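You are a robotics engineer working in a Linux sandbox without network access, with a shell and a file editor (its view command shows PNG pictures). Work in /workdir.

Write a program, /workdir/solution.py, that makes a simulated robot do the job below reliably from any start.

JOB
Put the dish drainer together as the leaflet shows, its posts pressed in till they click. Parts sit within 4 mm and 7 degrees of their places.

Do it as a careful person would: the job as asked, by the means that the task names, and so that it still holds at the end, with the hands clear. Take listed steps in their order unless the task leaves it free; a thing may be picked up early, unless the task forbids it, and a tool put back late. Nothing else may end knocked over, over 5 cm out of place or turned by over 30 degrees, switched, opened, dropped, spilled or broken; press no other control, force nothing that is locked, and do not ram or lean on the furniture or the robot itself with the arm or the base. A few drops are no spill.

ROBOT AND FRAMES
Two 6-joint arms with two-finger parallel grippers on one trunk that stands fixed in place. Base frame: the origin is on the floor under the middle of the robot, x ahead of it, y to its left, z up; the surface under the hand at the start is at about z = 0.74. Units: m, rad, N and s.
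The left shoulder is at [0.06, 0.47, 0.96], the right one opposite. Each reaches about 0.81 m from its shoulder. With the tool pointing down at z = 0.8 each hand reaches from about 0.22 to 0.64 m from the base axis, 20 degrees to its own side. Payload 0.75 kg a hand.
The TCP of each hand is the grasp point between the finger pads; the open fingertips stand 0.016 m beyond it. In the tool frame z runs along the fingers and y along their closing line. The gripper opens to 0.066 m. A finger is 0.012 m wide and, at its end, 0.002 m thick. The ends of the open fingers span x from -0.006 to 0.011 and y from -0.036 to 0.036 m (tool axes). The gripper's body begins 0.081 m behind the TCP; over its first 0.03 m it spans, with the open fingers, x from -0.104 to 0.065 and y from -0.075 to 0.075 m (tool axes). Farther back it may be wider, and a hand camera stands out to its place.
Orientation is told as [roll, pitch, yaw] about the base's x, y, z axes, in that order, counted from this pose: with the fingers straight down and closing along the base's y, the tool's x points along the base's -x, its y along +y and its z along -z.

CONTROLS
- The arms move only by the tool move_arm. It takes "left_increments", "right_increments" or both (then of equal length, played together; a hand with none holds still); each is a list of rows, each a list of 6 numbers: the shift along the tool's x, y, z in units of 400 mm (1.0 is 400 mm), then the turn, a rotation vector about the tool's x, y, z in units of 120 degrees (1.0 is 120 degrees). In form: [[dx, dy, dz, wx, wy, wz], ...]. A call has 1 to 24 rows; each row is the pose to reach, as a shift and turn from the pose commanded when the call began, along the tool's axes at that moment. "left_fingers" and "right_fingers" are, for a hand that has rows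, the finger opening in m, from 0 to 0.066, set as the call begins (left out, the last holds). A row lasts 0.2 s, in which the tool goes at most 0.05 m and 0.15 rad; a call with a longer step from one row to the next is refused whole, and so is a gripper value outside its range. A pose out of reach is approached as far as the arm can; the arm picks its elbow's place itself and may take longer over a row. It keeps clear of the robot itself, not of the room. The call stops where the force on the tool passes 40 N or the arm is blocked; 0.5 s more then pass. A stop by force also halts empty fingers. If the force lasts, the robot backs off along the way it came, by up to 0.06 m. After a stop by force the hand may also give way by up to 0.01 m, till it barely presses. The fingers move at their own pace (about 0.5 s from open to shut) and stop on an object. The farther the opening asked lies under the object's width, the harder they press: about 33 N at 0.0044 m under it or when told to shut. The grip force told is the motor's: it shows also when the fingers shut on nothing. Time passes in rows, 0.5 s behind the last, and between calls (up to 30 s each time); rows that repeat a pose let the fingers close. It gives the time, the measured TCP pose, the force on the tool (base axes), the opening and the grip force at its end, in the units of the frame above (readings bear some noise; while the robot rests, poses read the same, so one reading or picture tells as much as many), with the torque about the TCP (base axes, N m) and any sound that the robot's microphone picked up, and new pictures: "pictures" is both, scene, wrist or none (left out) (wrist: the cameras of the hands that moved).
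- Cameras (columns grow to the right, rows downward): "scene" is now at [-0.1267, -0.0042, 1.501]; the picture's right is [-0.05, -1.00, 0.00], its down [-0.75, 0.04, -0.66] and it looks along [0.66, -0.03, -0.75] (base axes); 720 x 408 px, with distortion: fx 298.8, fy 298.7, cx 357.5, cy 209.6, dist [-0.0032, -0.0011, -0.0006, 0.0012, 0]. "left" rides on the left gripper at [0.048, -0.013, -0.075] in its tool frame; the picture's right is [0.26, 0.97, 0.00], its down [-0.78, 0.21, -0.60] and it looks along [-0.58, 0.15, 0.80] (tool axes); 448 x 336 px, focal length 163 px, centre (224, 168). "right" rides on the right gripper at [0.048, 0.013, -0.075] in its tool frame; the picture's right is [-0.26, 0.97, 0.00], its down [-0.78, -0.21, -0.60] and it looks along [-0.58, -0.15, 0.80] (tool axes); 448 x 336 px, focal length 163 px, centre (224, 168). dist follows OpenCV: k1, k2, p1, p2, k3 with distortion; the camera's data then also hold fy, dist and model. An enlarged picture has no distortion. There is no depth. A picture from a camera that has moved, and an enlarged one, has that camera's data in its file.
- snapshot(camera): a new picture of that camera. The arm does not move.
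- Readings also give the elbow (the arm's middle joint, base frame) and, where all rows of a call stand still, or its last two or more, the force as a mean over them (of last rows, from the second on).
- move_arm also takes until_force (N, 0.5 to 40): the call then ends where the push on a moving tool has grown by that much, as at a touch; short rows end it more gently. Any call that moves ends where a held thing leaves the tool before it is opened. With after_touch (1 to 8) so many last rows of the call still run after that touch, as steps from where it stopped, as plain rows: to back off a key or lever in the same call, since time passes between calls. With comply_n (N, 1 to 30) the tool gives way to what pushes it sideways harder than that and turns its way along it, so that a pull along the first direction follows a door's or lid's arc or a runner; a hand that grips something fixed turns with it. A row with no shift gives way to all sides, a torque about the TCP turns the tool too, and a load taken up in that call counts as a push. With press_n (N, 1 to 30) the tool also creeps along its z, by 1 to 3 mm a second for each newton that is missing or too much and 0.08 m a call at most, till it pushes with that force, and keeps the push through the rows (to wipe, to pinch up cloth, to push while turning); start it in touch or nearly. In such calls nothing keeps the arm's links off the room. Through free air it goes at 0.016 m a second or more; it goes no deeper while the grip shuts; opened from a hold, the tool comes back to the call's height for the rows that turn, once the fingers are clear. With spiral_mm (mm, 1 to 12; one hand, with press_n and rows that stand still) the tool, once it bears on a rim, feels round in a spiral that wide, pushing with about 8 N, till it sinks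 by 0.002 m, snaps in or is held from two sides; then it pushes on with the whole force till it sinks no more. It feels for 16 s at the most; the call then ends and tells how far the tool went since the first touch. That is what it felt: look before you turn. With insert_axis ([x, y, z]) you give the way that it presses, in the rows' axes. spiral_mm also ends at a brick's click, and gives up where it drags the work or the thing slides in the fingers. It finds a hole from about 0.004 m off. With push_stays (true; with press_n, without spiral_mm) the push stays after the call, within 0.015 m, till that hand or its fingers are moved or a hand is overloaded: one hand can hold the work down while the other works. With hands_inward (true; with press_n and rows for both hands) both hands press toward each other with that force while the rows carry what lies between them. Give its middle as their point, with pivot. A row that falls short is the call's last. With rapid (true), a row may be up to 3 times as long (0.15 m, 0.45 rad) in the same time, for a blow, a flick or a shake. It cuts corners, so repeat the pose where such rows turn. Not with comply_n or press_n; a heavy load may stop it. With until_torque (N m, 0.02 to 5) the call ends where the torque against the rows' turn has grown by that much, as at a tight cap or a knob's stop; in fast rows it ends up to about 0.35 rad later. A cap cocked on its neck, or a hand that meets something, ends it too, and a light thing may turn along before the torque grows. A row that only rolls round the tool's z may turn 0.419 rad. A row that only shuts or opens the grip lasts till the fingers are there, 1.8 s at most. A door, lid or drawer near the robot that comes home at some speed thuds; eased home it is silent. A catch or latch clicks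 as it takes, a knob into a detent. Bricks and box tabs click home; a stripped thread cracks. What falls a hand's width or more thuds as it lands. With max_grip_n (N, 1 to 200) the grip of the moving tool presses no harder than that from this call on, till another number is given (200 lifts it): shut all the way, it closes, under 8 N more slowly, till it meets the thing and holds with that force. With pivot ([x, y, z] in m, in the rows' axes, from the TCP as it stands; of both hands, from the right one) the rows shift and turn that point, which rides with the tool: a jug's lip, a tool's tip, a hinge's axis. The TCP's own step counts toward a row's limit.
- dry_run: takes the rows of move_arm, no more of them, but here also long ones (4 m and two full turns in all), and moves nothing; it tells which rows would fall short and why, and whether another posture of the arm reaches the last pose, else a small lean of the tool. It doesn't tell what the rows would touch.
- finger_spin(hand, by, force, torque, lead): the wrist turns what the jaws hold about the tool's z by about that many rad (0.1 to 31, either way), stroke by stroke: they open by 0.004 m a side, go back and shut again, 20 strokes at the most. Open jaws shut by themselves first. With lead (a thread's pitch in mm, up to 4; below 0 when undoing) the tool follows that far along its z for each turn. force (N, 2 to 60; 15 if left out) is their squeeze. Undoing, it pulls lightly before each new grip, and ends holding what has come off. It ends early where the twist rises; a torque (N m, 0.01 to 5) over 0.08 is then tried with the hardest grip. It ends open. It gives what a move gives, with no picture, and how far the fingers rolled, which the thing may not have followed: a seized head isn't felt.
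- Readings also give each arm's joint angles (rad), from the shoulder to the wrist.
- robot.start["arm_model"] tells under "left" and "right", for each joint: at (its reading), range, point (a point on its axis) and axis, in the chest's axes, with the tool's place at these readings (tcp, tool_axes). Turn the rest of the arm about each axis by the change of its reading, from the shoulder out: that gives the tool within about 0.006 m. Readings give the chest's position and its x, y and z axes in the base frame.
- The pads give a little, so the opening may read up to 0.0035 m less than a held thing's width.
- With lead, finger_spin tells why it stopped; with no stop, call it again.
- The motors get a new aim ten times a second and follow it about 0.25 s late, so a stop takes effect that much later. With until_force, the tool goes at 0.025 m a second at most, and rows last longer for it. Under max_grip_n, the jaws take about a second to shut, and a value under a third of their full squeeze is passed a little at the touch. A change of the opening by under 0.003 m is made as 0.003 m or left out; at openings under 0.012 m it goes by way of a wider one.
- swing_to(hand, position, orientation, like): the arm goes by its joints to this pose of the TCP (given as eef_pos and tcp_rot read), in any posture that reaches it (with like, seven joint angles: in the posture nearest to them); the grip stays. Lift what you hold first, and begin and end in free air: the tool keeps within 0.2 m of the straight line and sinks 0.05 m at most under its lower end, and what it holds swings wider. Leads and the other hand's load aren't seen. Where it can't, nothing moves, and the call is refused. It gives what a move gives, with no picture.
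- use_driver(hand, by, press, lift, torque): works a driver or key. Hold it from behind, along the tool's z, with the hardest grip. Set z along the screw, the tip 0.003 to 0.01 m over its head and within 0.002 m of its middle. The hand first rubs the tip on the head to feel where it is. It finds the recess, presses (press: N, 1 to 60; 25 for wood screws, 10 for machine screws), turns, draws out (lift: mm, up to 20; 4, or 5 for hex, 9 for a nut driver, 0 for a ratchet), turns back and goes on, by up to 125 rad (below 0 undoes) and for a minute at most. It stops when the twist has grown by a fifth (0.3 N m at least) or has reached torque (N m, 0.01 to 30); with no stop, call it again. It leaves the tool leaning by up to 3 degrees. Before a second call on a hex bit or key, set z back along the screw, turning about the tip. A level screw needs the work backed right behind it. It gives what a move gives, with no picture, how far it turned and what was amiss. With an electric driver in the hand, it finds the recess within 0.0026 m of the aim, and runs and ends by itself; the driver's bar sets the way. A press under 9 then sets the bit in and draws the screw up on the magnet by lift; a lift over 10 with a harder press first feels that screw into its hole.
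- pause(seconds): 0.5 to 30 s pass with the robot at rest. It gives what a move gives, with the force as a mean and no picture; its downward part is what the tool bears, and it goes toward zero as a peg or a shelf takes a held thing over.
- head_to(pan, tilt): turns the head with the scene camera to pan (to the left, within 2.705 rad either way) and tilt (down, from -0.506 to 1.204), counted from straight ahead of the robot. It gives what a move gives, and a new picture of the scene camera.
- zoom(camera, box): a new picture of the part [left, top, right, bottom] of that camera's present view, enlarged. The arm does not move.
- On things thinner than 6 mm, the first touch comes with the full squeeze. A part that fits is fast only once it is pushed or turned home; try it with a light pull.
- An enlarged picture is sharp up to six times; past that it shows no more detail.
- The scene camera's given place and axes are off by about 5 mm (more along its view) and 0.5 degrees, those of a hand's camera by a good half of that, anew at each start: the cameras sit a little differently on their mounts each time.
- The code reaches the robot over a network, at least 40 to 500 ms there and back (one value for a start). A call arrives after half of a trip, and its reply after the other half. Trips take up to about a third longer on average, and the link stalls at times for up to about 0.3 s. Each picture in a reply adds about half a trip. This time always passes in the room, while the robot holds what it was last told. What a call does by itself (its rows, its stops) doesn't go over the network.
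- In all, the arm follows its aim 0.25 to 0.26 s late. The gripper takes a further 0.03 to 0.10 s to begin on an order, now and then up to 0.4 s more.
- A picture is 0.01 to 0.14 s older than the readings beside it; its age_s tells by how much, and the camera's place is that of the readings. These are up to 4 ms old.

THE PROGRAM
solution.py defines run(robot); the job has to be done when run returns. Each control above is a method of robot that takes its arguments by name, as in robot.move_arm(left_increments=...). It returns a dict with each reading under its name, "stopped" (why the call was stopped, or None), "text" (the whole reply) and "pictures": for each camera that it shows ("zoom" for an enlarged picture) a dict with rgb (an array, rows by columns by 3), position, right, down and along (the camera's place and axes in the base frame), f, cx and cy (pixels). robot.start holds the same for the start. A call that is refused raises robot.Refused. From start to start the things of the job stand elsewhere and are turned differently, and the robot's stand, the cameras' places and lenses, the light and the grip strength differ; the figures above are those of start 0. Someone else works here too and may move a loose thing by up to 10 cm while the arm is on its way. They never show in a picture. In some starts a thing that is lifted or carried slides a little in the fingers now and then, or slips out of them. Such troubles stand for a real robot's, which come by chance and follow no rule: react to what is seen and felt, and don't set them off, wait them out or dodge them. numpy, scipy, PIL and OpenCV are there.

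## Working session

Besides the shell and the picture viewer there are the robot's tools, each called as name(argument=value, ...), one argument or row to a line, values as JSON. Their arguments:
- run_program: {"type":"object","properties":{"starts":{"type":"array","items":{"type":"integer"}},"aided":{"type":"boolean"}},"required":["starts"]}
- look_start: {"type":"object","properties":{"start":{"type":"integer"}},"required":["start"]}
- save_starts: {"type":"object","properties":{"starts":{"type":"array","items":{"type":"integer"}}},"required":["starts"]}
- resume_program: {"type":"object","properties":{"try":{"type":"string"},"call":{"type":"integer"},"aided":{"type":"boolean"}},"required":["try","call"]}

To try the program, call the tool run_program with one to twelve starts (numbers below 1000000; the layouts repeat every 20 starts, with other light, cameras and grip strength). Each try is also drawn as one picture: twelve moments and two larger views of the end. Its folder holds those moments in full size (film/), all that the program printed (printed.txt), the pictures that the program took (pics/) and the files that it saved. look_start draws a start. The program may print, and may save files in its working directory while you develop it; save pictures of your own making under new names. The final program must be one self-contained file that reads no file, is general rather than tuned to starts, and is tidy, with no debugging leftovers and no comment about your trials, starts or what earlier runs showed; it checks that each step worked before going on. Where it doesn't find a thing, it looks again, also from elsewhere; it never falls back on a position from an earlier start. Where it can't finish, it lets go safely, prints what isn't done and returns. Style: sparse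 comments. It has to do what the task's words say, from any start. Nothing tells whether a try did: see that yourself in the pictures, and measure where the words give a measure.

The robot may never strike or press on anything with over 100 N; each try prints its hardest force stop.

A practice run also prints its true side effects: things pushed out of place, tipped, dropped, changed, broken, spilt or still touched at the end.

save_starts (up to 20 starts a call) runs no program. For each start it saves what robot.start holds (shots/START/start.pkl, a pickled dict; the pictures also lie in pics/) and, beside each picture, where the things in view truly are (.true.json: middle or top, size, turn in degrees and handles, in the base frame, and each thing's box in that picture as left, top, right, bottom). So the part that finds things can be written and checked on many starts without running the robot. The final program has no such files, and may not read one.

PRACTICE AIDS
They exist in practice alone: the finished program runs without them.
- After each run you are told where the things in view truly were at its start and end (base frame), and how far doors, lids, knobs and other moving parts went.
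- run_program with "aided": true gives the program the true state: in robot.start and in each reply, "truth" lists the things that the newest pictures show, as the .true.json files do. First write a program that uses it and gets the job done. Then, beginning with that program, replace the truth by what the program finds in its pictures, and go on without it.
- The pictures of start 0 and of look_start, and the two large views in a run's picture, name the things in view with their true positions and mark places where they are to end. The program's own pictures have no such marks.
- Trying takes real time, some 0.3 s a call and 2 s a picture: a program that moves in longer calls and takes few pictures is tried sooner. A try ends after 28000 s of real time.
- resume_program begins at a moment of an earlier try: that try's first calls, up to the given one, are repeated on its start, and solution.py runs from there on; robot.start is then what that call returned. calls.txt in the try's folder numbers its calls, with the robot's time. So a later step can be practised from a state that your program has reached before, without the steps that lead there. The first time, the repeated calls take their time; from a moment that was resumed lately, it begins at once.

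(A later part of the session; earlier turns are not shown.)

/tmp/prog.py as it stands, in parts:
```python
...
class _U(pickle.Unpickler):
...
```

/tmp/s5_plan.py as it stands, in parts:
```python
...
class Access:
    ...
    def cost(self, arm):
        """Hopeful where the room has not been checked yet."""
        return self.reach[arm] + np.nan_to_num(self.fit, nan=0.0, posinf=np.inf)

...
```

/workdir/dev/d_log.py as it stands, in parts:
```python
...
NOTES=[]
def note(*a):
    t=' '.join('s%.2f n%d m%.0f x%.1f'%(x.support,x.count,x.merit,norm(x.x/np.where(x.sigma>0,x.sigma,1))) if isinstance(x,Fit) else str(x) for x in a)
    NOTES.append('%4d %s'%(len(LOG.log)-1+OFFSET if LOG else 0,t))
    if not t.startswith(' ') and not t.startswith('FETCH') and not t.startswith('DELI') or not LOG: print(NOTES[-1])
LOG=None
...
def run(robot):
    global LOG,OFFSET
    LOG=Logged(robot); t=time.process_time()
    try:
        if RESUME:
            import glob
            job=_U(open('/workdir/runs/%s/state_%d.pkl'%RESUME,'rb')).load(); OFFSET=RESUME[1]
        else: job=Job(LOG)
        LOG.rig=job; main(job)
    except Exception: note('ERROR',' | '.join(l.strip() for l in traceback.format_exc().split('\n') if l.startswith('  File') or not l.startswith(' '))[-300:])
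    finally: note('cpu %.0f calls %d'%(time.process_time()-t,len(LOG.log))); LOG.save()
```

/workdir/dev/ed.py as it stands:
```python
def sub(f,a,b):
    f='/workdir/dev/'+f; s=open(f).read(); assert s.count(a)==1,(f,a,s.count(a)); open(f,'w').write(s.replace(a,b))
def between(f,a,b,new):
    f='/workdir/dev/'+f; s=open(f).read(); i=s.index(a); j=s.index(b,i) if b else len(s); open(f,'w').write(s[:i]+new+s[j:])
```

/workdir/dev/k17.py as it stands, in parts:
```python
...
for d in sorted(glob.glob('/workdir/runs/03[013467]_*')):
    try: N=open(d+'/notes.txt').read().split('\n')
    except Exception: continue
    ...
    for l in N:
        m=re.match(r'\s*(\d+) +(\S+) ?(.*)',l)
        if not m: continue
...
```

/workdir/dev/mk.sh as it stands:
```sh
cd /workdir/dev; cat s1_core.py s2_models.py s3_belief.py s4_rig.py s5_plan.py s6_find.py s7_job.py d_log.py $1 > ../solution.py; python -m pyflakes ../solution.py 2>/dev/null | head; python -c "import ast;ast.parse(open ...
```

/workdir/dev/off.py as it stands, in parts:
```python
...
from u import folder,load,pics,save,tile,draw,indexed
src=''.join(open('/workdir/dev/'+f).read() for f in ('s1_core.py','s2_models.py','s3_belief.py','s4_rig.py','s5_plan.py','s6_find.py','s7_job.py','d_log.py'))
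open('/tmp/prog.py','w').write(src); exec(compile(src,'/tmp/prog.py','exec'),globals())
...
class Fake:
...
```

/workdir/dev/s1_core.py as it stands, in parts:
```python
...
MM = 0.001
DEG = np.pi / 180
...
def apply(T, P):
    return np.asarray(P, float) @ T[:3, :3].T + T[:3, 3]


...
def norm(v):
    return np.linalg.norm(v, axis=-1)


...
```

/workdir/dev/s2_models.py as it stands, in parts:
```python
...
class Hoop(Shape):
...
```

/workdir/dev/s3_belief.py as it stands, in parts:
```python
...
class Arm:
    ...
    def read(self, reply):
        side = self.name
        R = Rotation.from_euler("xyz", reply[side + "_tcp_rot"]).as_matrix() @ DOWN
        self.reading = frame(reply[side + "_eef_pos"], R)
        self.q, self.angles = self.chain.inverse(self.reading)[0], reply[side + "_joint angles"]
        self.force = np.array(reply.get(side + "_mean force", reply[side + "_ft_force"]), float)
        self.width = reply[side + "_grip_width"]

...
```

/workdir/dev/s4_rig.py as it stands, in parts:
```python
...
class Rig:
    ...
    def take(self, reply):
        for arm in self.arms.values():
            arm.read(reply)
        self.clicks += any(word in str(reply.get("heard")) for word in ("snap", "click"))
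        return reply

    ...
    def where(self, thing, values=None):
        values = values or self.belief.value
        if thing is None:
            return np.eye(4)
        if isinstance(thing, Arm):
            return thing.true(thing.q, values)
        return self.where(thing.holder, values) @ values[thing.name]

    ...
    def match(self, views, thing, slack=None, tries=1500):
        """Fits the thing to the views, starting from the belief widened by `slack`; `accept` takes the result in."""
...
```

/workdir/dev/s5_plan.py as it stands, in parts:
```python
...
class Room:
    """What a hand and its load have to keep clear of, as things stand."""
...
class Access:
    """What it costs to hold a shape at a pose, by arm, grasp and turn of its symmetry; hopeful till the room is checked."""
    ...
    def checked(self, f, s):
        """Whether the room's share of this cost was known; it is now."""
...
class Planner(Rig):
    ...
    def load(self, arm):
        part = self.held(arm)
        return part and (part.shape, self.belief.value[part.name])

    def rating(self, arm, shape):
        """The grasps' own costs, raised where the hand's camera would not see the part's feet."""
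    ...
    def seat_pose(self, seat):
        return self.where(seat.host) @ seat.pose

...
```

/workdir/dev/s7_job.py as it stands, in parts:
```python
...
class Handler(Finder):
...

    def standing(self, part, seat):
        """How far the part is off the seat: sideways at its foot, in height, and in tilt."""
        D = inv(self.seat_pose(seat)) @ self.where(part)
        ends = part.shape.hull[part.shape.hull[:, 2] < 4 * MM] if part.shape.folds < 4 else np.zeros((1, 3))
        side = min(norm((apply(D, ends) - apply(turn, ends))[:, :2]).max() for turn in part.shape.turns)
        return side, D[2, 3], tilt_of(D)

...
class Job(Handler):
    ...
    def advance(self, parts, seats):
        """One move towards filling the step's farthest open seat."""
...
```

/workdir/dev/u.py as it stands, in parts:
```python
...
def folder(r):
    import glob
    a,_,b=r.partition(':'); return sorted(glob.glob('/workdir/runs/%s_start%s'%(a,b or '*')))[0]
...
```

```bash
cd /workdir/runs/039_start208/pics; dmesg 2>/dev/null | grep -i "oom\|killed" | tail -5; ls *.png | tail -75 | tr '\n' ' '; python - <<'E'
import glob,cv2,numpy as np,re
F=sorted(glob.glob('*.png'),key=lambda f:int(re.match(r'\d+',f).group()))
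S=F[-64:]
T=[]
for f in S:
    im=cv2.resize(cv2.imread(f),(224,150),interpolation=cv2.INTER_AREA); cv2.putText(im,f[:-4],(2,12),0,.4,(0,255,255),1); T.append(im)
cv2.imwrite('/workdir/pics/v.png',np.vstack([np.hstack(T[k:k+8]) for k in range(0,64,8)]))
E
```

```text
414_zoom.png 415_zoom.png 426_zoom.png 427_zoom.png 428_zoom.png 441_zoom.png 442_zoom.png 443_zoom.png 453_zoom.png 454_zoom.png 455_zoom.png 468_zoom.png 469_zoom.png 470_zoom.png 484_zoom.png 485_zoom.png 486_zoom.png 487_zoom.png 488_zoom.png 489_zoom.png 490_zoom.png 493_zoom.png 494_zoom.png 495_zoom.png 510_zoom.png 511_zoom.png 512_zoom.png 525_zoom.png 526_zoom.png 528_zoom.png 529_zoom.png 542_zoom.png 543_zoom.png 550_zoom.png 551_zoom.png 555_zoom.png 557_zoom.png 558_zoom.png 559_zoom.png 578_zoom.png 579_zoom.png 580_zoom.png 591_zoom.png 592_zoom.png 593_zoom.png 597_zoom.png 598_zoom.png 599_zoom.png 600_zoom.png 601_zoom.png 605_zoom.png 606_zoom.png 607_zoom.png 619_zoom.png 620_zoom.png 621_zoom.png 633_zoom.png 634_zoom.png 638_zoom.png 639_zoom.png 640_zoom.png 641_zoom.png 642_zoom.png 643_zoom.png 646_zoom.png 647_zoom.png 650_zoom.png 651_zoom.png 652_zoom.png 653_zoom.png 654_zoom.png 655_zoom.png 658_zoom.png 659_zoom.png 662_zoom.png 
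```

View /workdir/pics/v.png

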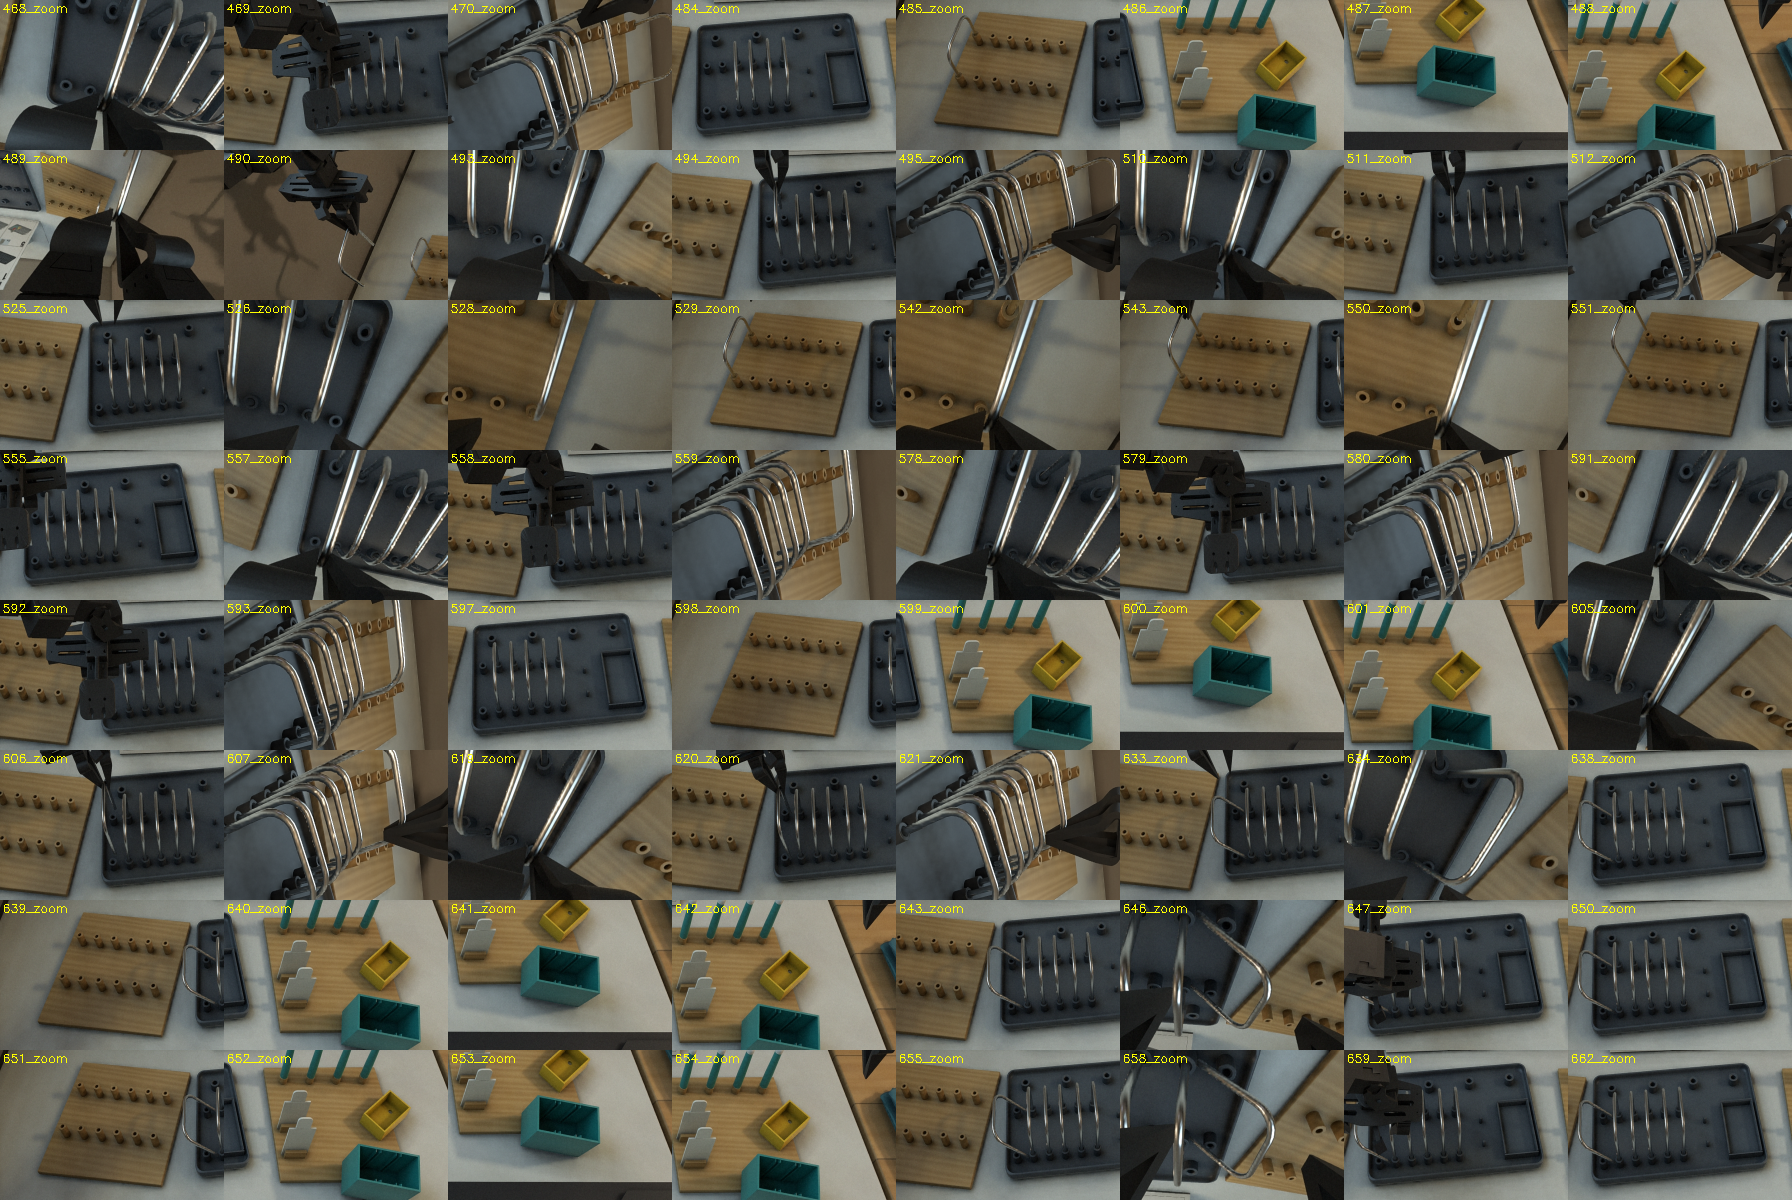

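```bash
cd /workdir/dev; python - <<'E'
from ed import *
sub('d_log.py','''note('cpu %.0f calls %d'%(time.process_time()-t,len(LOG.log)))''','''note('cpu %.0f calls %d peak %.0f MB'%(time.process_time()-t,len(LOG.log),__import__('resource').getrusage(0).ru_maxrss/1024))''')
sub('d_log.py','''    if not t.startswith(' ') and not t.startswith('FETCH') and not t.startswith('DELI') or not LOG: print(NOTES[-1])''','''    if not t.startswith((' ','FETCH','DELI','PLACED','TROUBLE')) or not LOG: print(NOTES[-1])
    if LOG: open('notes_live.txt','a').write(NOTES[-1]+'\\n')''')
E
sh mk.sh; cat k8.py | head -40; cat off.py | head -60
```

```text
from off import *
ims=[]
for a in sys.argv[1:]:
    r,s,i,name=a.split(':'); g,v=at_call(r+':'+s,int(i))
    v.rgb=bright(v) if 'b' in name.split(',') else v.rgb
    im=overlay(g,v,[g.by[n] for n in name.split(',') if n!='b'],2); im=im[0] if isinstance(im,list) else im; im=cv2.resize(im,None,fx=440/im.shape[0],fy=440/im.shape[0],interpolation=cv2.INTER_AREA)
    cv2.putText(im,a,(3,14),0,0.5,(255,0,0),1); ims.append(im)
save('v',tile(ims,2))
# offline helpers: exec the program parts into one namespace
import pickle,glob,sys,numpy as np,cv2,time
from u import folder,load,pics,save,tile,draw,indexed
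src=''.join(open('/workdir/dev/'+f).read() for f in ('s1_core.py','s2_models.py','s3_belief.py','s4_rig.py','s5_plan.py','s6_find.py','s7_job.py','d_log.py'))
open('/tmp/prog.py','w').write(src); exec(compile(src,'/tmp/prog.py','exec'),globals())
np.set_printoptions(precision=2,suppress=True,linewidth=200)
class Fake:
    def __init__(s,start): s.start=start
def replay(L,upto=None,job=None):
    """job with the logged belief at each call; views by call index"""
    g=job or Job(Fake(L[0][2])); out={}; by={t.name:t for t in g.things}; by.update(g.arms)
    for i,(n,k,r,v) in enumerate(L):
        if upto is not None and i>upto: break
        if 'left_eef_pos' in r: g.take(r)
        if v:
            g.belief.value.update(v[0])
            for name,(h,kn) in v[1].items(): by[name].holder=by.get(h); by[name].known=kn
        if 'scene' in r.get('pictures',{}): g.scene=View(r['pictures']['scene'])
        for c,p in r.get('pictures',{}).items():
            out[i if i else c]=g.view(k['camera'] if c=='zoom' else c,p)
    return g,out
def overlay(g,view,things,s=2):
    view.pose=g.eye(view.camera); S=[]
    for t in things:
        T=inv(view.pose)@g.where(t); S.append(Sight(view,t.shape.visible,lambda x,T=T:T,g.blockers(view,[t])))
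    return draw(S,np.zeros(1),s)
def bright(v,s=1):
    im=v.rgb.astype(float); im=255*(im/np.percentile(im,99.5)).clip(0,1)**0.65
    return cv2.resize(im.astype(np.uint8),None,fx=s,fy=s,interpolation=cv2.INTER_CUBIC)
def gba(fits,keys,iters=4,reach=2,prior=2.):
    for it in range(iters):
        H=np.eye(len(keys))/prior**2; g=np.zeros(len(keys)); back=[]
        for f in fits:
            f.refine((reach,reach))
            As=[];Bs=[];ds=[];ws=[]
            for s in f.seen():
                A=(s.jacobian(f.x,f.sigma)*s.normal[:,:,None]).sum(1)
                T=s.place(f.x); eye=inv(T)[:3,3]; idx=s.E[:,11].astype(int)
                B=np.zeros((len(A),len(keys)))
                for j,k in enumerate(keys):
                    G[k]+=1e-3; E=s.raw(eye); G[k]-=1e-3
                    B[:,j]=((s.view.pixels(apply(T,E[idx,:3]))-s.uv)*s.normal).sum(1)/1e-3
                d,c=s.offsets(reach); As.append(A);Bs.append(B);ds.append(d);ws.append(c/(1+(d/(.4*reach))**2)**2)
            if not As: continue
            A,B,d,w=np.vstack(As),np.vstack(Bs),np.concatenate(ds),np.concatenate(ws)
            Haa=np.linalg.inv(A.T@(A*w[:,None])+np.eye(A.shape[1])); Hab=A.T@(B*w[:,None])
            back.append((f,Haa@Hab))
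            H+=B.T@(B*w[:,None])-Hab.T@Haa@Hab; g+=B.T@(w*d)-Hab.T@Haa@(A.T@(w*d)-f.x/np.where(f.sigma>0,f.sigma,1))
        dz=np.linalg.solve(H,g)
        for f,M in back: f.x=f.x-(M@dz)*f.sigma
        for k,z in zip(keys,dz): G[k]+=z
    sd=np.sqrt(np.diag(np.linalg.inv(H)))
    print(' '.join('%s=%.2f(%.2f)'%(k,G[k],s) for k,s in zip(keys,sd)),'support',np.array([f.support for f in fits]))
def multi(views,shape,T0,sig,others=(),vs=(0.7,0.25)):
    def vis(eye):
        E=indexed(shape.edges)(eye)
        return E if isinstance(shape,Hoop) else E[~hidden(eye,E[:,:3],shape.solids)]
    S=[]
    for k,v in enumerate(views):
        s=Sight(v,vis,lambda x,k=k,v=v:inv(nudged(v.pose,x[6+6*k:12+6*k]))@nudged(T0,x[:6]),placed(inv(v.pose),list(v.solids)+list(others)))
```

run_program(
  starts=[208,200,205,209],
)

```text
start 208: the program ran to its end; ended at 1683 s after 975 calls; force stops 0; side effects: none; picture: runs/040_start208/film.png
truly, at the start (base frame, m): drainer base middle [0.421, 0.016, 0.753], turned -84.0 degrees; plate hoop middle [0.417, 0.429, 0.794], turned -96.0 degrees; plate hoop middle [0.413, 0.393, 0.794], turned -96.0 degrees; plate hoop middle [0.41, 0.357, 0.794], turned -96.0 degrees; plate hoop middle [0.406, 0.322, 0.794], turned -96.0 degrees; plate hoop middle [0.403, 0.286, 0.794], turned -96.0 degrees; plate hoop middle [0.399, 0.25, 0.794], turned -96.0 degrees; teal cutlery cup middle [0.289, -0.378, 0.787], turned 170.0 degrees; cup divider middle [0.403, -0.244, 0.8], turned -89.0 degrees; cup divider middle [0.351, -0.244, 0.8], turned -89.0 degrees; yellow sponge dish middle [0.423, -0.435, 0.763], turned -142.0 degrees; teal glass post middle [0.508, -0.246, 0.807], turned -89.0 degrees; teal glass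 post middle [0.509, -0.302, 0.807], turned -89.0 degrees; teal glass post middle [0.509, -0.358, 0.807], turned -89.0 degrees; teal glass post middle [0.51, -0.414, 0.807], turned -89.0 degrees; hoop board middle [0.408, 0.339, 0.758], turned -96.0 degrees
truly, at the end (base frame, m): drainer base middle [0.421, 0.015, 0.753], turned -84.0 degrees; plate hoop middle [0.374, 0.152, 0.792], turned 96.0 degrees; plate hoop middle [0.378, 0.124, 0.792], turned 96.0 degrees; plate hoop middle [0.381, 0.094, 0.792], turned 96.0 degrees; plate hoop middle [0.383, 0.064, 0.792], turned 96.0 degrees; plate hoop middle [0.386, 0.034, 0.792], turned 96.0 degrees; plate hoop middle [0.389, 0.005, 0.792], turned 96.0 degrees; teal cutlery cup middle [0.402, -0.112, 0.788], turned 96.0 degrees; cup divider middle [0.419, -0.111, 0.802], turned 96.0 degrees; cup divider middle [0.385, -0.114, 0.802], turned 96.0 degrees; yellow sponge dish middle [0.394, -0.044, 0.761], turned -84.0 degrees; teal glass post middle [0.481, 0.148, 0.806], turned -132.0 degrees; teal glass post middle [0.49, 0.064, 0.806], turned 46.0 degrees; teal glass post middle [0.498, -0.02, 0.806], turned 127.0 degrees; teal glass post middle [0.507, -0.103, 0.806], turned -65.0 degrees; hoop board middle [0.409, 0.34, 0.758], turned -96.0 degrees
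The dish drainer is put together.
 975 cpu 91 calls 976 peak 727 MB

start 200: the program ran to its end; ended at 1223 s after 988 calls; force stops 0; side effects: none; picture: runs/040_start200/film.png
truly, at the start (base frame, m): drainer base middle [0.516, 0.033, 0.753], turned -90.0 degrees; plate hoop middle [0.51, 0.425, 0.794], turned -90.0 degrees; plate hoop middle [0.51, 0.389, 0.794], turned -90.0 degrees; plate hoop middle [0.51, 0.353, 0.794], turned -90.0 degrees; plate hoop middle [0.51, 0.317, 0.794], turned -90.0 degrees; plate hoop middle [0.51, 0.281, 0.794], turned -90.0 degrees; plate hoop middle [0.51, 0.245, 0.794], turned -90.0 degrees; teal cutlery cup middle [0.494, -0.403, 0.789], turned 165.0 degrees; cup divider middle [0.487, -0.183, 0.8], turned -90.0 degrees; cup divider middle [0.435, -0.183, 0.8], turned -90.0 degrees; yellow sponge dish middle [0.488, -0.268, 0.763], turned -90.0 degrees; teal glass post middle [0.592, -0.185, 0.807], turned -90.0 degrees; teal glass post middle [0.592, -0.241, 0.807], turned -90.0 degrees; teal glass post middle [0.593, -0.297, 0.807], turned -90.0 degrees; teal glass post middle [0.593, -0.353, 0.807], turned -90.0 degrees; post board middle [0.508, -0.271, 0.754], turned -90.0 degrees
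truly, at the end (base frame, m): drainer base middle [0.516, 0.033, 0.753], turned -91.0 degrees; plate hoop middle [0.485, 0.176, 0.792], turned -91.0 degrees; plate hoop middle [0.485, 0.146, 0.792], turned -90.0 degrees; plate hoop middle [0.484, 0.116, 0.792], turned -90.0 degrees; plate hoop middle [0.485, 0.086, 0.792], turned -91.0 degrees; plate hoop middle [0.484, 0.056, 0.792], turned -91.0 degrees; plate hoop middle [0.484, 0.026, 0.792], turned -90.0 degrees; teal cutlery cup middle [0.483, -0.091, 0.788], turned -91.0 degrees; cup divider middle [0.499, -0.091, 0.802], turned -91.0 degrees; cup divider middle [0.466, -0.09, 0.802], turned -90.0 degrees; yellow sponge dish middle [0.483, -0.023, 0.761], turned -91.0 degrees; teal glass post middle [0.591, 0.158, 0.806], turned -101.0 degrees; teal glass post middle [0.59, 0.074, 0.806], turned -19.0 degrees; teal glass post middle [0.589, -0.01, 0.806], turned 11.0 degrees; teal glass post middle [0.588, -0.094, 0.806], turned -82.0 degrees; hoop board middle [0.508, 0.337, 0.758], turned -90.0 degrees
The dish drainer is put together.
 988 cpu 92 calls 989 peak 666 MB

start 205: the program ran to its end; ended at 1268 s after 982 calls; force stops 0; side effects: none; picture: runs/040_start205/film.png
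truly, at the start (base frame, m): drainer base middle [0.439, 0.104, 0.753], turned -88.0 degrees; plate hoop middle [0.459, 0.524, 0.794], turned -98.0 degrees; plate hoop middle [0.454, 0.489, 0.794], turned -98.0 degrees; plate hoop middle [0.449, 0.453, 0.794], turned -98.0 degrees; plate hoop middle [0.444, 0.417, 0.794], turned -98.0 degrees; plate hoop middle [0.439, 0.382, 0.794], turned -98.0 degrees; plate hoop middle [0.434, 0.346, 0.794], turned -98.0 degrees; teal cutlery cup middle [0.417, -0.339, 0.788], turned -8.0 degrees; cup divider middle [0.44, -0.117, 0.8], turned -90.0 degrees; cup divider middle [0.388, -0.117, 0.8], turned -90.0 degrees; yellow sponge dish middle [0.356, -0.216, 0.763], turned 118.0 degrees; teal glass post middle [0.545, -0.12, 0.807], turned -90.0 degrees; teal glass post middle [0.545, -0.176, 0.807], turned -90.0 degrees; teal glass post middle [0.545, -0.232, 0.807], turned -90.0 degrees; teal glass post middle [0.545, -0.288, 0.807], turned -90.0 degrees; hoop board middle [0.447, 0.435, 0.758], turned -98.0 degrees
truly, at the end (base frame, m): drainer base middle [0.439, 0.104, 0.753], turned -88.0 degrees; plate hoop middle [0.403, 0.246, 0.792], turned -88.0 degrees; plate hoop middle [0.404, 0.216, 0.792], turned 92.0 degrees; plate hoop middle [0.404, 0.186, 0.792], turned 92.0 degrees; plate hoop middle [0.405, 0.156, 0.792], turned 92.0 degrees; plate hoop middle [0.406, 0.126, 0.792], turned -88.0 degrees; plate hoop middle [0.407, 0.096, 0.792], turned -88.0 degrees; teal cutlery cup middle [0.41, -0.021, 0.788], turned 92.0 degrees; cup divider middle [0.427, -0.021, 0.802], turned -88.0 degrees; cup divider middle [0.393, -0.023, 0.802], turned 91.0 degrees; yellow sponge dish middle [0.408, 0.047, 0.761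], turned 91.0 degrees; teal glass post middle [0.509, 0.232, 0.806], turned 71.0 degrees; teal glass post middle [0.511, 0.148, 0.806], turned -18.0 degrees; teal glass post middle [0.514, 0.064, 0.806], turned 22.0 degrees; teal glass post middle [0.516, -0.02, 0.806], turned -48.0 degrees; hoop board middle [0.446, 0.436, 0.758], turned -98.0 degrees
The dish drainer is put together.
 982 cpu 92 calls 983 peak 622 MB

start 209: the program ran to its end; ended at 1214 s after 887 calls; force stops 0; side effects: none; picture: runs/040_start209/film.png
truly, at the start (base frame, m): drainer base middle [0.437, 0.06, 0.753], turned -179.0 degrees; plate hoop middle [0.407, 0.454, 0.794], turned -62.0 degrees; plate hoop middle [0.424, 0.423, 0.794], turned -62.0 degrees; plate hoop middle [0.441, 0.391, 0.794], turned -62.0 degrees; plate hoop middle [0.458, 0.359, 0.794], turned -62.0 degrees; plate hoop middle [0.475, 0.328, 0.794], turned -62.0 degrees; plate hoop middle [0.492, 0.296, 0.794], turned -62.0 degrees; teal cutlery cup middle [0.4, -0.347, 0.79], turned 65.0 degrees; cup divider middle [0.448, -0.152, 0.8], turned -91.0 degrees; cup divider middle [0.396, -0.15, 0.8], turned -91.0 degrees; yellow sponge dish middle [0.339, -0.247, 0.762], turned 102.0 degrees; teal glass post middle [0.553, -0.157, 0.807], turned -91.0 degrees; teal glass post middle [0.551, -0.213, 0.807], turned -91.0 degrees; teal glass post middle [0.55, -0.269, 0.807], turned -91.0 degrees; teal glass post middle [0.549, -0.325, 0.807], turned -91.0 degrees; post board middle [0.466, -0.24, 0.754], turned -91.0 degrees
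truly, at the end (base frame, m): drainer base middle [0.436, 0.06, 0.753], turned -179.0 degrees; plate hoop middle [0.428, 0.091, 0.792], turned 1.0 degrees; plate hoop middle [0.459, 0.092, 0.792], turned 1.0 degrees; plate hoop middle [0.489, 0.092, 0.792], turned 1.0 degrees; plate hoop middle [0.519, 0.092, 0.792], turned 1.0 degrees; plate hoop middle [0.549, 0.093, 0.792], turned 1.0 degrees; plate hoop middle [0.579, 0.093, 0.792], turned -179.0 degrees; teal cutlery cup middle [0.312, 0.09, 0.788], turned 1.0 degrees; cup divider middle [0.313, 0.107, 0.802], turned 1.0 degrees; cup divider middle [0.312, 0.072, 0.802], turned 1.0 degrees; yellow sponge dish middle [0.38, 0.092, 0.761], turned -179.0 degrees; teal glass post middle [0.563, -0.013, 0.806], turned -49.0 degrees; teal glass post middle [0.479, -0.014, 0.806], turned -39.0 degrees; teal glass post middle [0.395, -0.015, 0.806], turned -69.0 degrees; teal glass post middle [0.311, -0.016, 0.806], turned -28.0 degrees; hoop board middle [0.45, 0.375, 0.758], turned -62.0 degrees
The dish drainer is put together.
 887 cpu 83 calls 888 peak 599 MB
```

```bash
cd /workdir/runs/039_start208/pics; ls *.png | awk -F_ '$1>330 && $1<430' | tr '\n' ' '; cat 468_zoom.json; python - <<'E'
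import cv2,numpy as np
def tile(rows,out,w=600):
    R=[]
    for r in rows:
        T=[]
        for k in r:
            im=cv2.imread('%03d_zoom.png'%k).astype(float); im=(255*(im/np.percentile(im,99.5)).clip(0,1)**0.6).astype(np.uint8)
            im=cv2.resize(im,(w,int(w*.68)),interpolation=cv2.INTER_CUBIC); cv2.putText(im,str(k),(2,16),0,.6,(0,255,255),1); T.append(im)
        R.append(np.hstack(T))
    cv2.imwrite(out,np.vstack(R))
print([cv2.imread('%03d_zoom.png'%k).shape for k in (413,414,415)])
tile([(413,414,415),(426,427,428),(441,442,443),(468,469,470)],'/workdir/pics/v.png',560)
E
```

```text
331_zoom.png 334_zoom.png 336_zoom.png 348_zoom.png 349_zoom.png 356_zoom.png 357_zoom.png 362_zoom.png 364_zoom.png 365_zoom.png 366_zoom.png 382_zoom.png 383_zoom.png 384_zoom.png 395_zoom.png 396_zoom.png 397_zoom.png 413_zoom.png 414_zoom.png 415_zoom.png 426_zoom.png 427_zoom.png 428_zoom.png {"position": [0.3655, 0.1412, 0.9222], "right": [0.3214, -0.9422, 0.0949], "down": [-0.8712, -0.2549, 0.4196], "along": [-0.3711, -0.2174, -0.9028], "f": 255.8, "cx": 195.0, "cy": 263.3, "age_s": 0.045}[(336, 448, 3), (411, 720, 3), (336, 448, 3)]
```

View /workdir/pics/v.png

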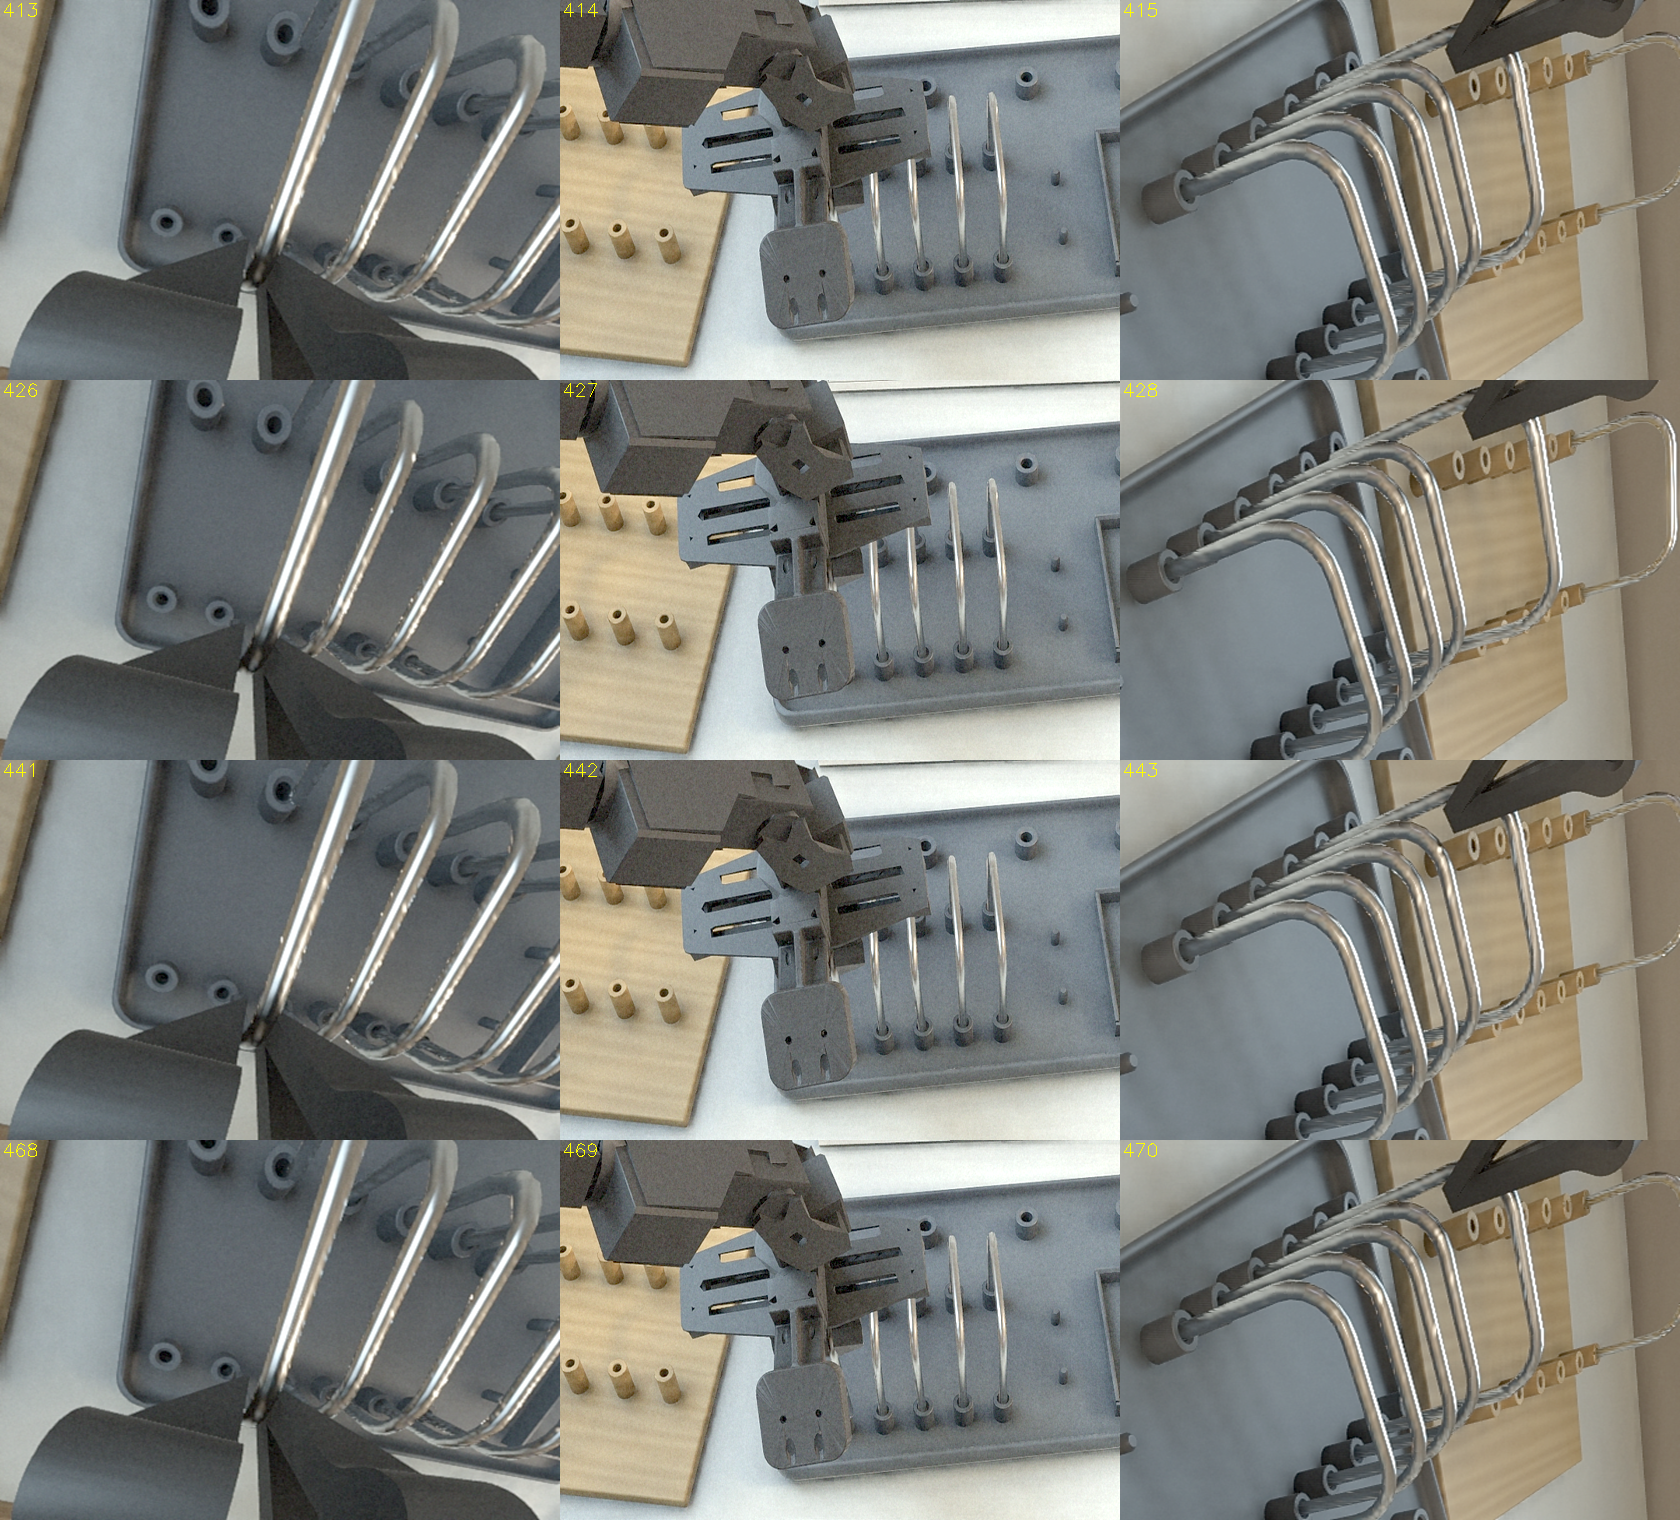

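```bash
cd /workdir/dev; cat u.py | head -50; grep -n "def at_call" -A22 off.py
```

```text
import pickle,numpy as np,cv2,sys
from x_lib import *
np.set_printoptions(precision=4,suppress=True,linewidth=200)
def folder(r):
    import glob
    a,_,b=r.partition(':'); return sorted(glob.glob('/workdir/runs/%s_start%s'%(a,b or '*')))[0]
def load(run): 
    import glob
    L=pickle.load(open(folder(run)+'/log.pkl','rb')); d=folder(run)
    F=sorted(glob.glob(d+'/pics/*.png'),key=lambda f:int(f.split('/')[-1].split('_')[0]))
    for e in L[:0:-1]:
        for c,p in list(e[2].get('pictures',{}).items()):
            f=F.pop(); assert f.endswith(c+'.png')
            if 'rgb' not in p: e[2]['pictures'][c]=Lazy(p,f)
    return L
class Lazy(dict):
    def __init__(s,p,f): super().__init__(p); s.f=f
    def __missing__(s,k):
        assert k=='rgb'; return cv2.imread(s.f)[:,:,::-1].copy()
def pics(L): return [(i,n,c,p) for i,(n,k,r,_) in enumerate(L) for c,p in r.get('pictures',{}).items()]
def bp(p,uv,z):
    uv=np.atleast_2d(uv).astype(float)
    d=p['along']+np.outer((uv[:,0]-p['cx'])/p['f'],p['right'])+np.outer((uv[:,1]-p['cy'])/p['f'],p['down'])
    return p['position']+d*((z-p['position'][2])/d[:,2])[:,None]
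def save(name,im): cv2.imwrite(f'/workdir/pics/{name}.png',np.ascontiguousarray(im[:,:,::-1]) if im.ndim==3 else im)
def tile(ims,nc,size=None):
    if size: ims=[cv2.resize(i,size,interpolation=cv2.INTER_AREA) for i in ims]
    H=max(i.shape[0] for i in ims);W=max(i.shape[1] for i in ims)
    ims=[np.pad(i,((0,H-i.shape[0]),(0,W-i.shape[1]),(0,0))) for i in ims]
    while len(ims)%nc: ims.append(ims[0]*0)
    return np.vstack([np.hstack(ims[i:i+nc]) for i in range(0,len(ims),nc)])
from s1_core import *
def draw(sights,x=None,s=2,gain=None,crop=None):
    sights=sights if isinstance(sights,list) else [sights]
    v=sights[0].view
    im=v.rgb.astype(float); 
    im=255*(im/np.percentile(im,99.5)).clip(0,1)**0.65
    im=cv2.resize(im.astype(np.uint8),None,fx=s,fy=s,interpolation=cv2.INTER_CUBIC)
    for q in sights:
        if x is not None: 
            if not q.prepare(x): continue
        d,c=q.offsets(1.5)
        for uv,dd,cc in zip(q.uv,d,c):
            col=(0,255,0) if cc>0.4 and abs(dd)<1.2 else (255,0,0)
            cv2.circle(im,(int(round(((uv[0]+.5)*s-.5)*4)),int(round(((uv[1]+.5)*s-.5)*4))),4,col,-1,cv2.LINE_AA,2)
    return im
def fingers(w):
    return [solid(np.vstack([corners((-.008,s*(w/2-.002),.019),(.013,s*(w/2+.005),.018)),corners((-.016,s*(w/2-.002),-.06),(.024,s*(w/2+.045),-.059))])) for s in(1,-1)]
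def indexed(fn):
    def g(eye):
66:def at_call(run,idx,_c={}):
67-    """job (belief as updated after the looks) and view at an absolute call index; handles resumed runs"""
68-    d=folder(run)
69-    if _c.get('run')!=run: _c.update(run=run,L=load(run))
70-    L=_c['L']; f=sorted(glob.glob(d+'/state_*.pkl'),key=lambda s:int(s.split('_')[-1][:-4]))
71-    o=int(f[0].split('_')[-1][:-4]) if 'arm_model' not in L[0][2] or L[0][2].get('clock',0)>0 else 0
72-    i=idx-o; g,V=replay([('x',{},{},None)]+L[1:],i,_U(open(f[0],'rb')).load()) if o else replay(L,i)
73-    j=next((k for k in range(i+1,len(L)) if L[k][0]!='zoom'),len(L)-1); g.belief.value.update(L[j][3][0])
74-    g.by={t.name:t for t in g.things}; g.by.update(g.arms)
75-    for name,(h,kn) in L[j][3][1].items(): g.by[name].holder=g.by.get(h); g.by[name].known=kn
76-    v=V.get(i)
77-    if v: v.pose=g.eye(v.camera)
78-    return g,v
```

```bash
cd /workdir/dev; cat > k18.py <<'E'
from off import *
import re
R=[]
for d in sorted(glob.glob('/workdir/runs/03[3478]_*')+glob.glob('/workdir/runs/04*')):
    try: L=pickle.load(open(d+'/log.pkl','rb'))
    except Exception: continue
    if 'arm_model' not in L[0][2] or L[0][2]['clock']>0: continue
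    g=Job(Fake(L[0][2])); N=open(d+'/notes.txt').read().split('\n'); cur=None
    by={t.name:t for t in g.things}; by.update(g.arms)
    def state(i):
        j=max(k for k in range(i+1) if 'left_eef_pos' in L[k][2]); g.take(L[j][2]); v=L[i+1][3]
        g.belief.value.update(v[0])
        for name,(h,kn) in v[1].items(): by[name].holder=by.get(h); by[name].known=kn
    for l in N:
        m=re.match(r'\s*(\d+) +(\S+) ?(.*)',l)
        if not m: continue
        i,w,rest=int(m.group(1)),m.group(2),m.group(3)
        if w=='DELIVER':
            cur=None
            if rest.startswith('hoop'): cur=dict(run=d.split('/')[-1].replace('_start',':'),i=i,name=rest[:6],n=0,bear=0,looks=[],held=[],see=[]); R.append(cur)
        if w in('PLACED','TROUBLE'): cur=None
        if not cur: continue
        p=by[cur['name']]
        if w=='see' and 'hoop' in rest: cur['see'].append(rest.split('] ')[1])
        if w=='standing':
            state(i); cur['looks'].append([float(x) for x in rest.strip('[] ').split()]); cur['held'].append(g.belief.value[p.name]); a=p.holder
            if len(cur['looks'])==1 and isinstance(a,Arm):
                T=a.pose; cur['cam']=(T[:3,:3]@a.mount[:3,3])[0]<0   # camera on the near side
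                cur['x']=T[0,0]; cur['lean']=np.arctan2(T[0,2],-T[2,2])/DEG; cur['far']=T[0,3]>g.where(p)[0,3]
                cur['pitch']=np.arctan2(cur['held'][0][0,2],-cur['held'][0][2,2])/DEG; cur['sidex']=np.sign(cur['held'][0][0,3])
        if w=='feed': cur['n']+=1; cur['bear']+=float(rest.split('[')[3].split(']')[0].split()[2])>4.5
R=[r for r in R if 'x' in r and len(r['looks'])>1]
pickle.dump(R,open('/tmp/k18.pkl','wb'))
from collections import defaultdict
G=defaultdict(list)
for r in R: G[(round(r['pitch']/10)*10,int(r['sidex']),'camnear' if r['x']<0 else 'camfar','gripfar' if r['far'] else 'gripnear')].append(r)
for k,S in sorted(G.items()):
    ch=np.array([norm(apply(r['held'][0],Hoop.feet)-apply(r['held'][-1],Hoop.feet)).max()/MM for r in S])
    side=np.array([r['looks'][-1][0] for r in S]); sup=np.array([float(r['see'][0].split()[1][1:]) for r in S])
    print(k,len(S),'bore %d long %d'%(sum(r['bear']>0 for r in S),sum(r['bear']>3 for r in S)),'change',np.percentile(ch,[50,90,100]),'side',np.percentile(side,[50,90,100]),'sup',np.percentile(sup,[0,10,50]),[(r['run'],r['i'],r['name'][-1]) for r in S if r['bear']>3])
E
python k18.py
```

```text
(-40, 1, 'camnear', 'gripnear') 3 bore 0 long 0 change [0.64 2.68 3.2 ] side [0.52 0.91 1.01] sup [0.73 0.74 0.79] []
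(-30, 1, 'camfar', 'gripfar') 3 bore 0 long 0 change [1.36 1.95 2.1 ] side [1.05 1.21 1.25] sup [0.74 0.75 0.78] []
(-30, 1, 'camfar', 'gripnear') 1 bore 0 long 0 change [1.68 1.68 1.68] side [0.41 0.41 0.41] sup [0.71 0.71 0.71] []
(-30, 1, 'camnear', 'gripnear') 83 bore 7 long 5 change [ 0.86  2.01 21.23] side [0.61 1.15 2.63] sup [0.59 0.67 0.74] [('034:138', 184, '3'), ('037:172', 181, '3'), ('037:172', 250, '4'), ('037:172', 987, '4'), ('038:184', 365, '6')]
(-10, -1, 'camnear', 'gripnear') 2 bore 0 long 0 change [0.4  0.5  0.52] side [0.92 0.92 0.92] sup [0.75 0.76 0.79] []
(10, 1, 'camfar', 'gripnear') 97 bore 2 long 1 change [0.83 1.49 2.87] side [0.59 1.17 1.79] sup [0.61 0.68 0.76] [('037:170', 365, '6')]
(10, 1, 'camnear', 'gripfar') 23 bore 0 long 0 change [0.74 1.41 2.12] side [0.58 0.8  1.21] sup [0.58 0.69 0.78] []
(20, 1, 'camfar', 'gripnear') 3 bore 0 long 0 change [1.76 1.95 2.  ] side [1.2  1.25 1.26] sup [0.72 0.72 0.74] []
(20, 1, 'camnear', 'gripfar') 3 bore 0 long 0 change [1.58 1.76 1.81] side [0.49 0.51 0.52] sup [0.78 0.79 0.83] []
```

```bash
cd /workdir/dev; cat > k19.py <<'E'
from off import *
d=folder(sys.argv[1])
for f in sorted(glob.glob(d+'/state_*.pkl'),key=lambda s:int(s.split('_')[-1][:-4]))[:12:2]:
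    g=_U(open(f,'rb')).load(); parts,seats=g.steps[0]
    got=[]
    g.fetch=lambda todo,seat: got.append((todo[0],seat)); g.advance(parts,seats)
    if not got: continue
    part,seat=got[0]; sh=part.shape; arms=list(g.arms.values()); room=Room(g,None,[part]); G=sh.grasps[:26]
    A=Access(arms,room,sh,G,g.where(part),part.seat.depth+.012); B=Access(arms,room,sh,G,g.seat_pose(seat),seat.depth+.018)
    a0,b0=A.cost[0].copy(),B.cost[0].copy()
    for k in range(26):
        for s in (0,1): A.checked(k,s); B.checked(k,s)
    own=g.rating(arms[0],sh)[:26]; tot=own+.6*A.cost[0].min(1)+B.cost[0].min(1)
    print(f.split('/')[-1],part.name)
    for k in np.argsort(tot)[:6]:
        s,t=A.cost[0,k].argmin(),B.cost[0,k].argmin(); T=B.tools[k,t]
        print('  g%d pitch %d flip %d tot %.2f own %.2f src %.2f+%.2f dst %.2f+%.2f'%(k,-60+10*(k//2),k%2,tot[k],own[k],a0[k,s],A.cost[0,k,s]-a0[k,s],b0[k,t],B.cost[0,k,t]-b0[k,t]),'x %.1f zx %.1f'%(T[0,0],T[0,2]),'tcp-seat %.0f'%((T[0,3]-g.seat_pose(seat)[0,3])/MM))
print(own.reshape(-1,2).T)
E
python k19.py 040:208
```

```text
Traceback (most recent call last):
  File "/workdir/dev/k19.py", line 4, in <module>
    g=_U(open(f,'rb')).load(); parts,seats=g.steps[0]
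      ^^
NameError: name '_U' is not defined
```

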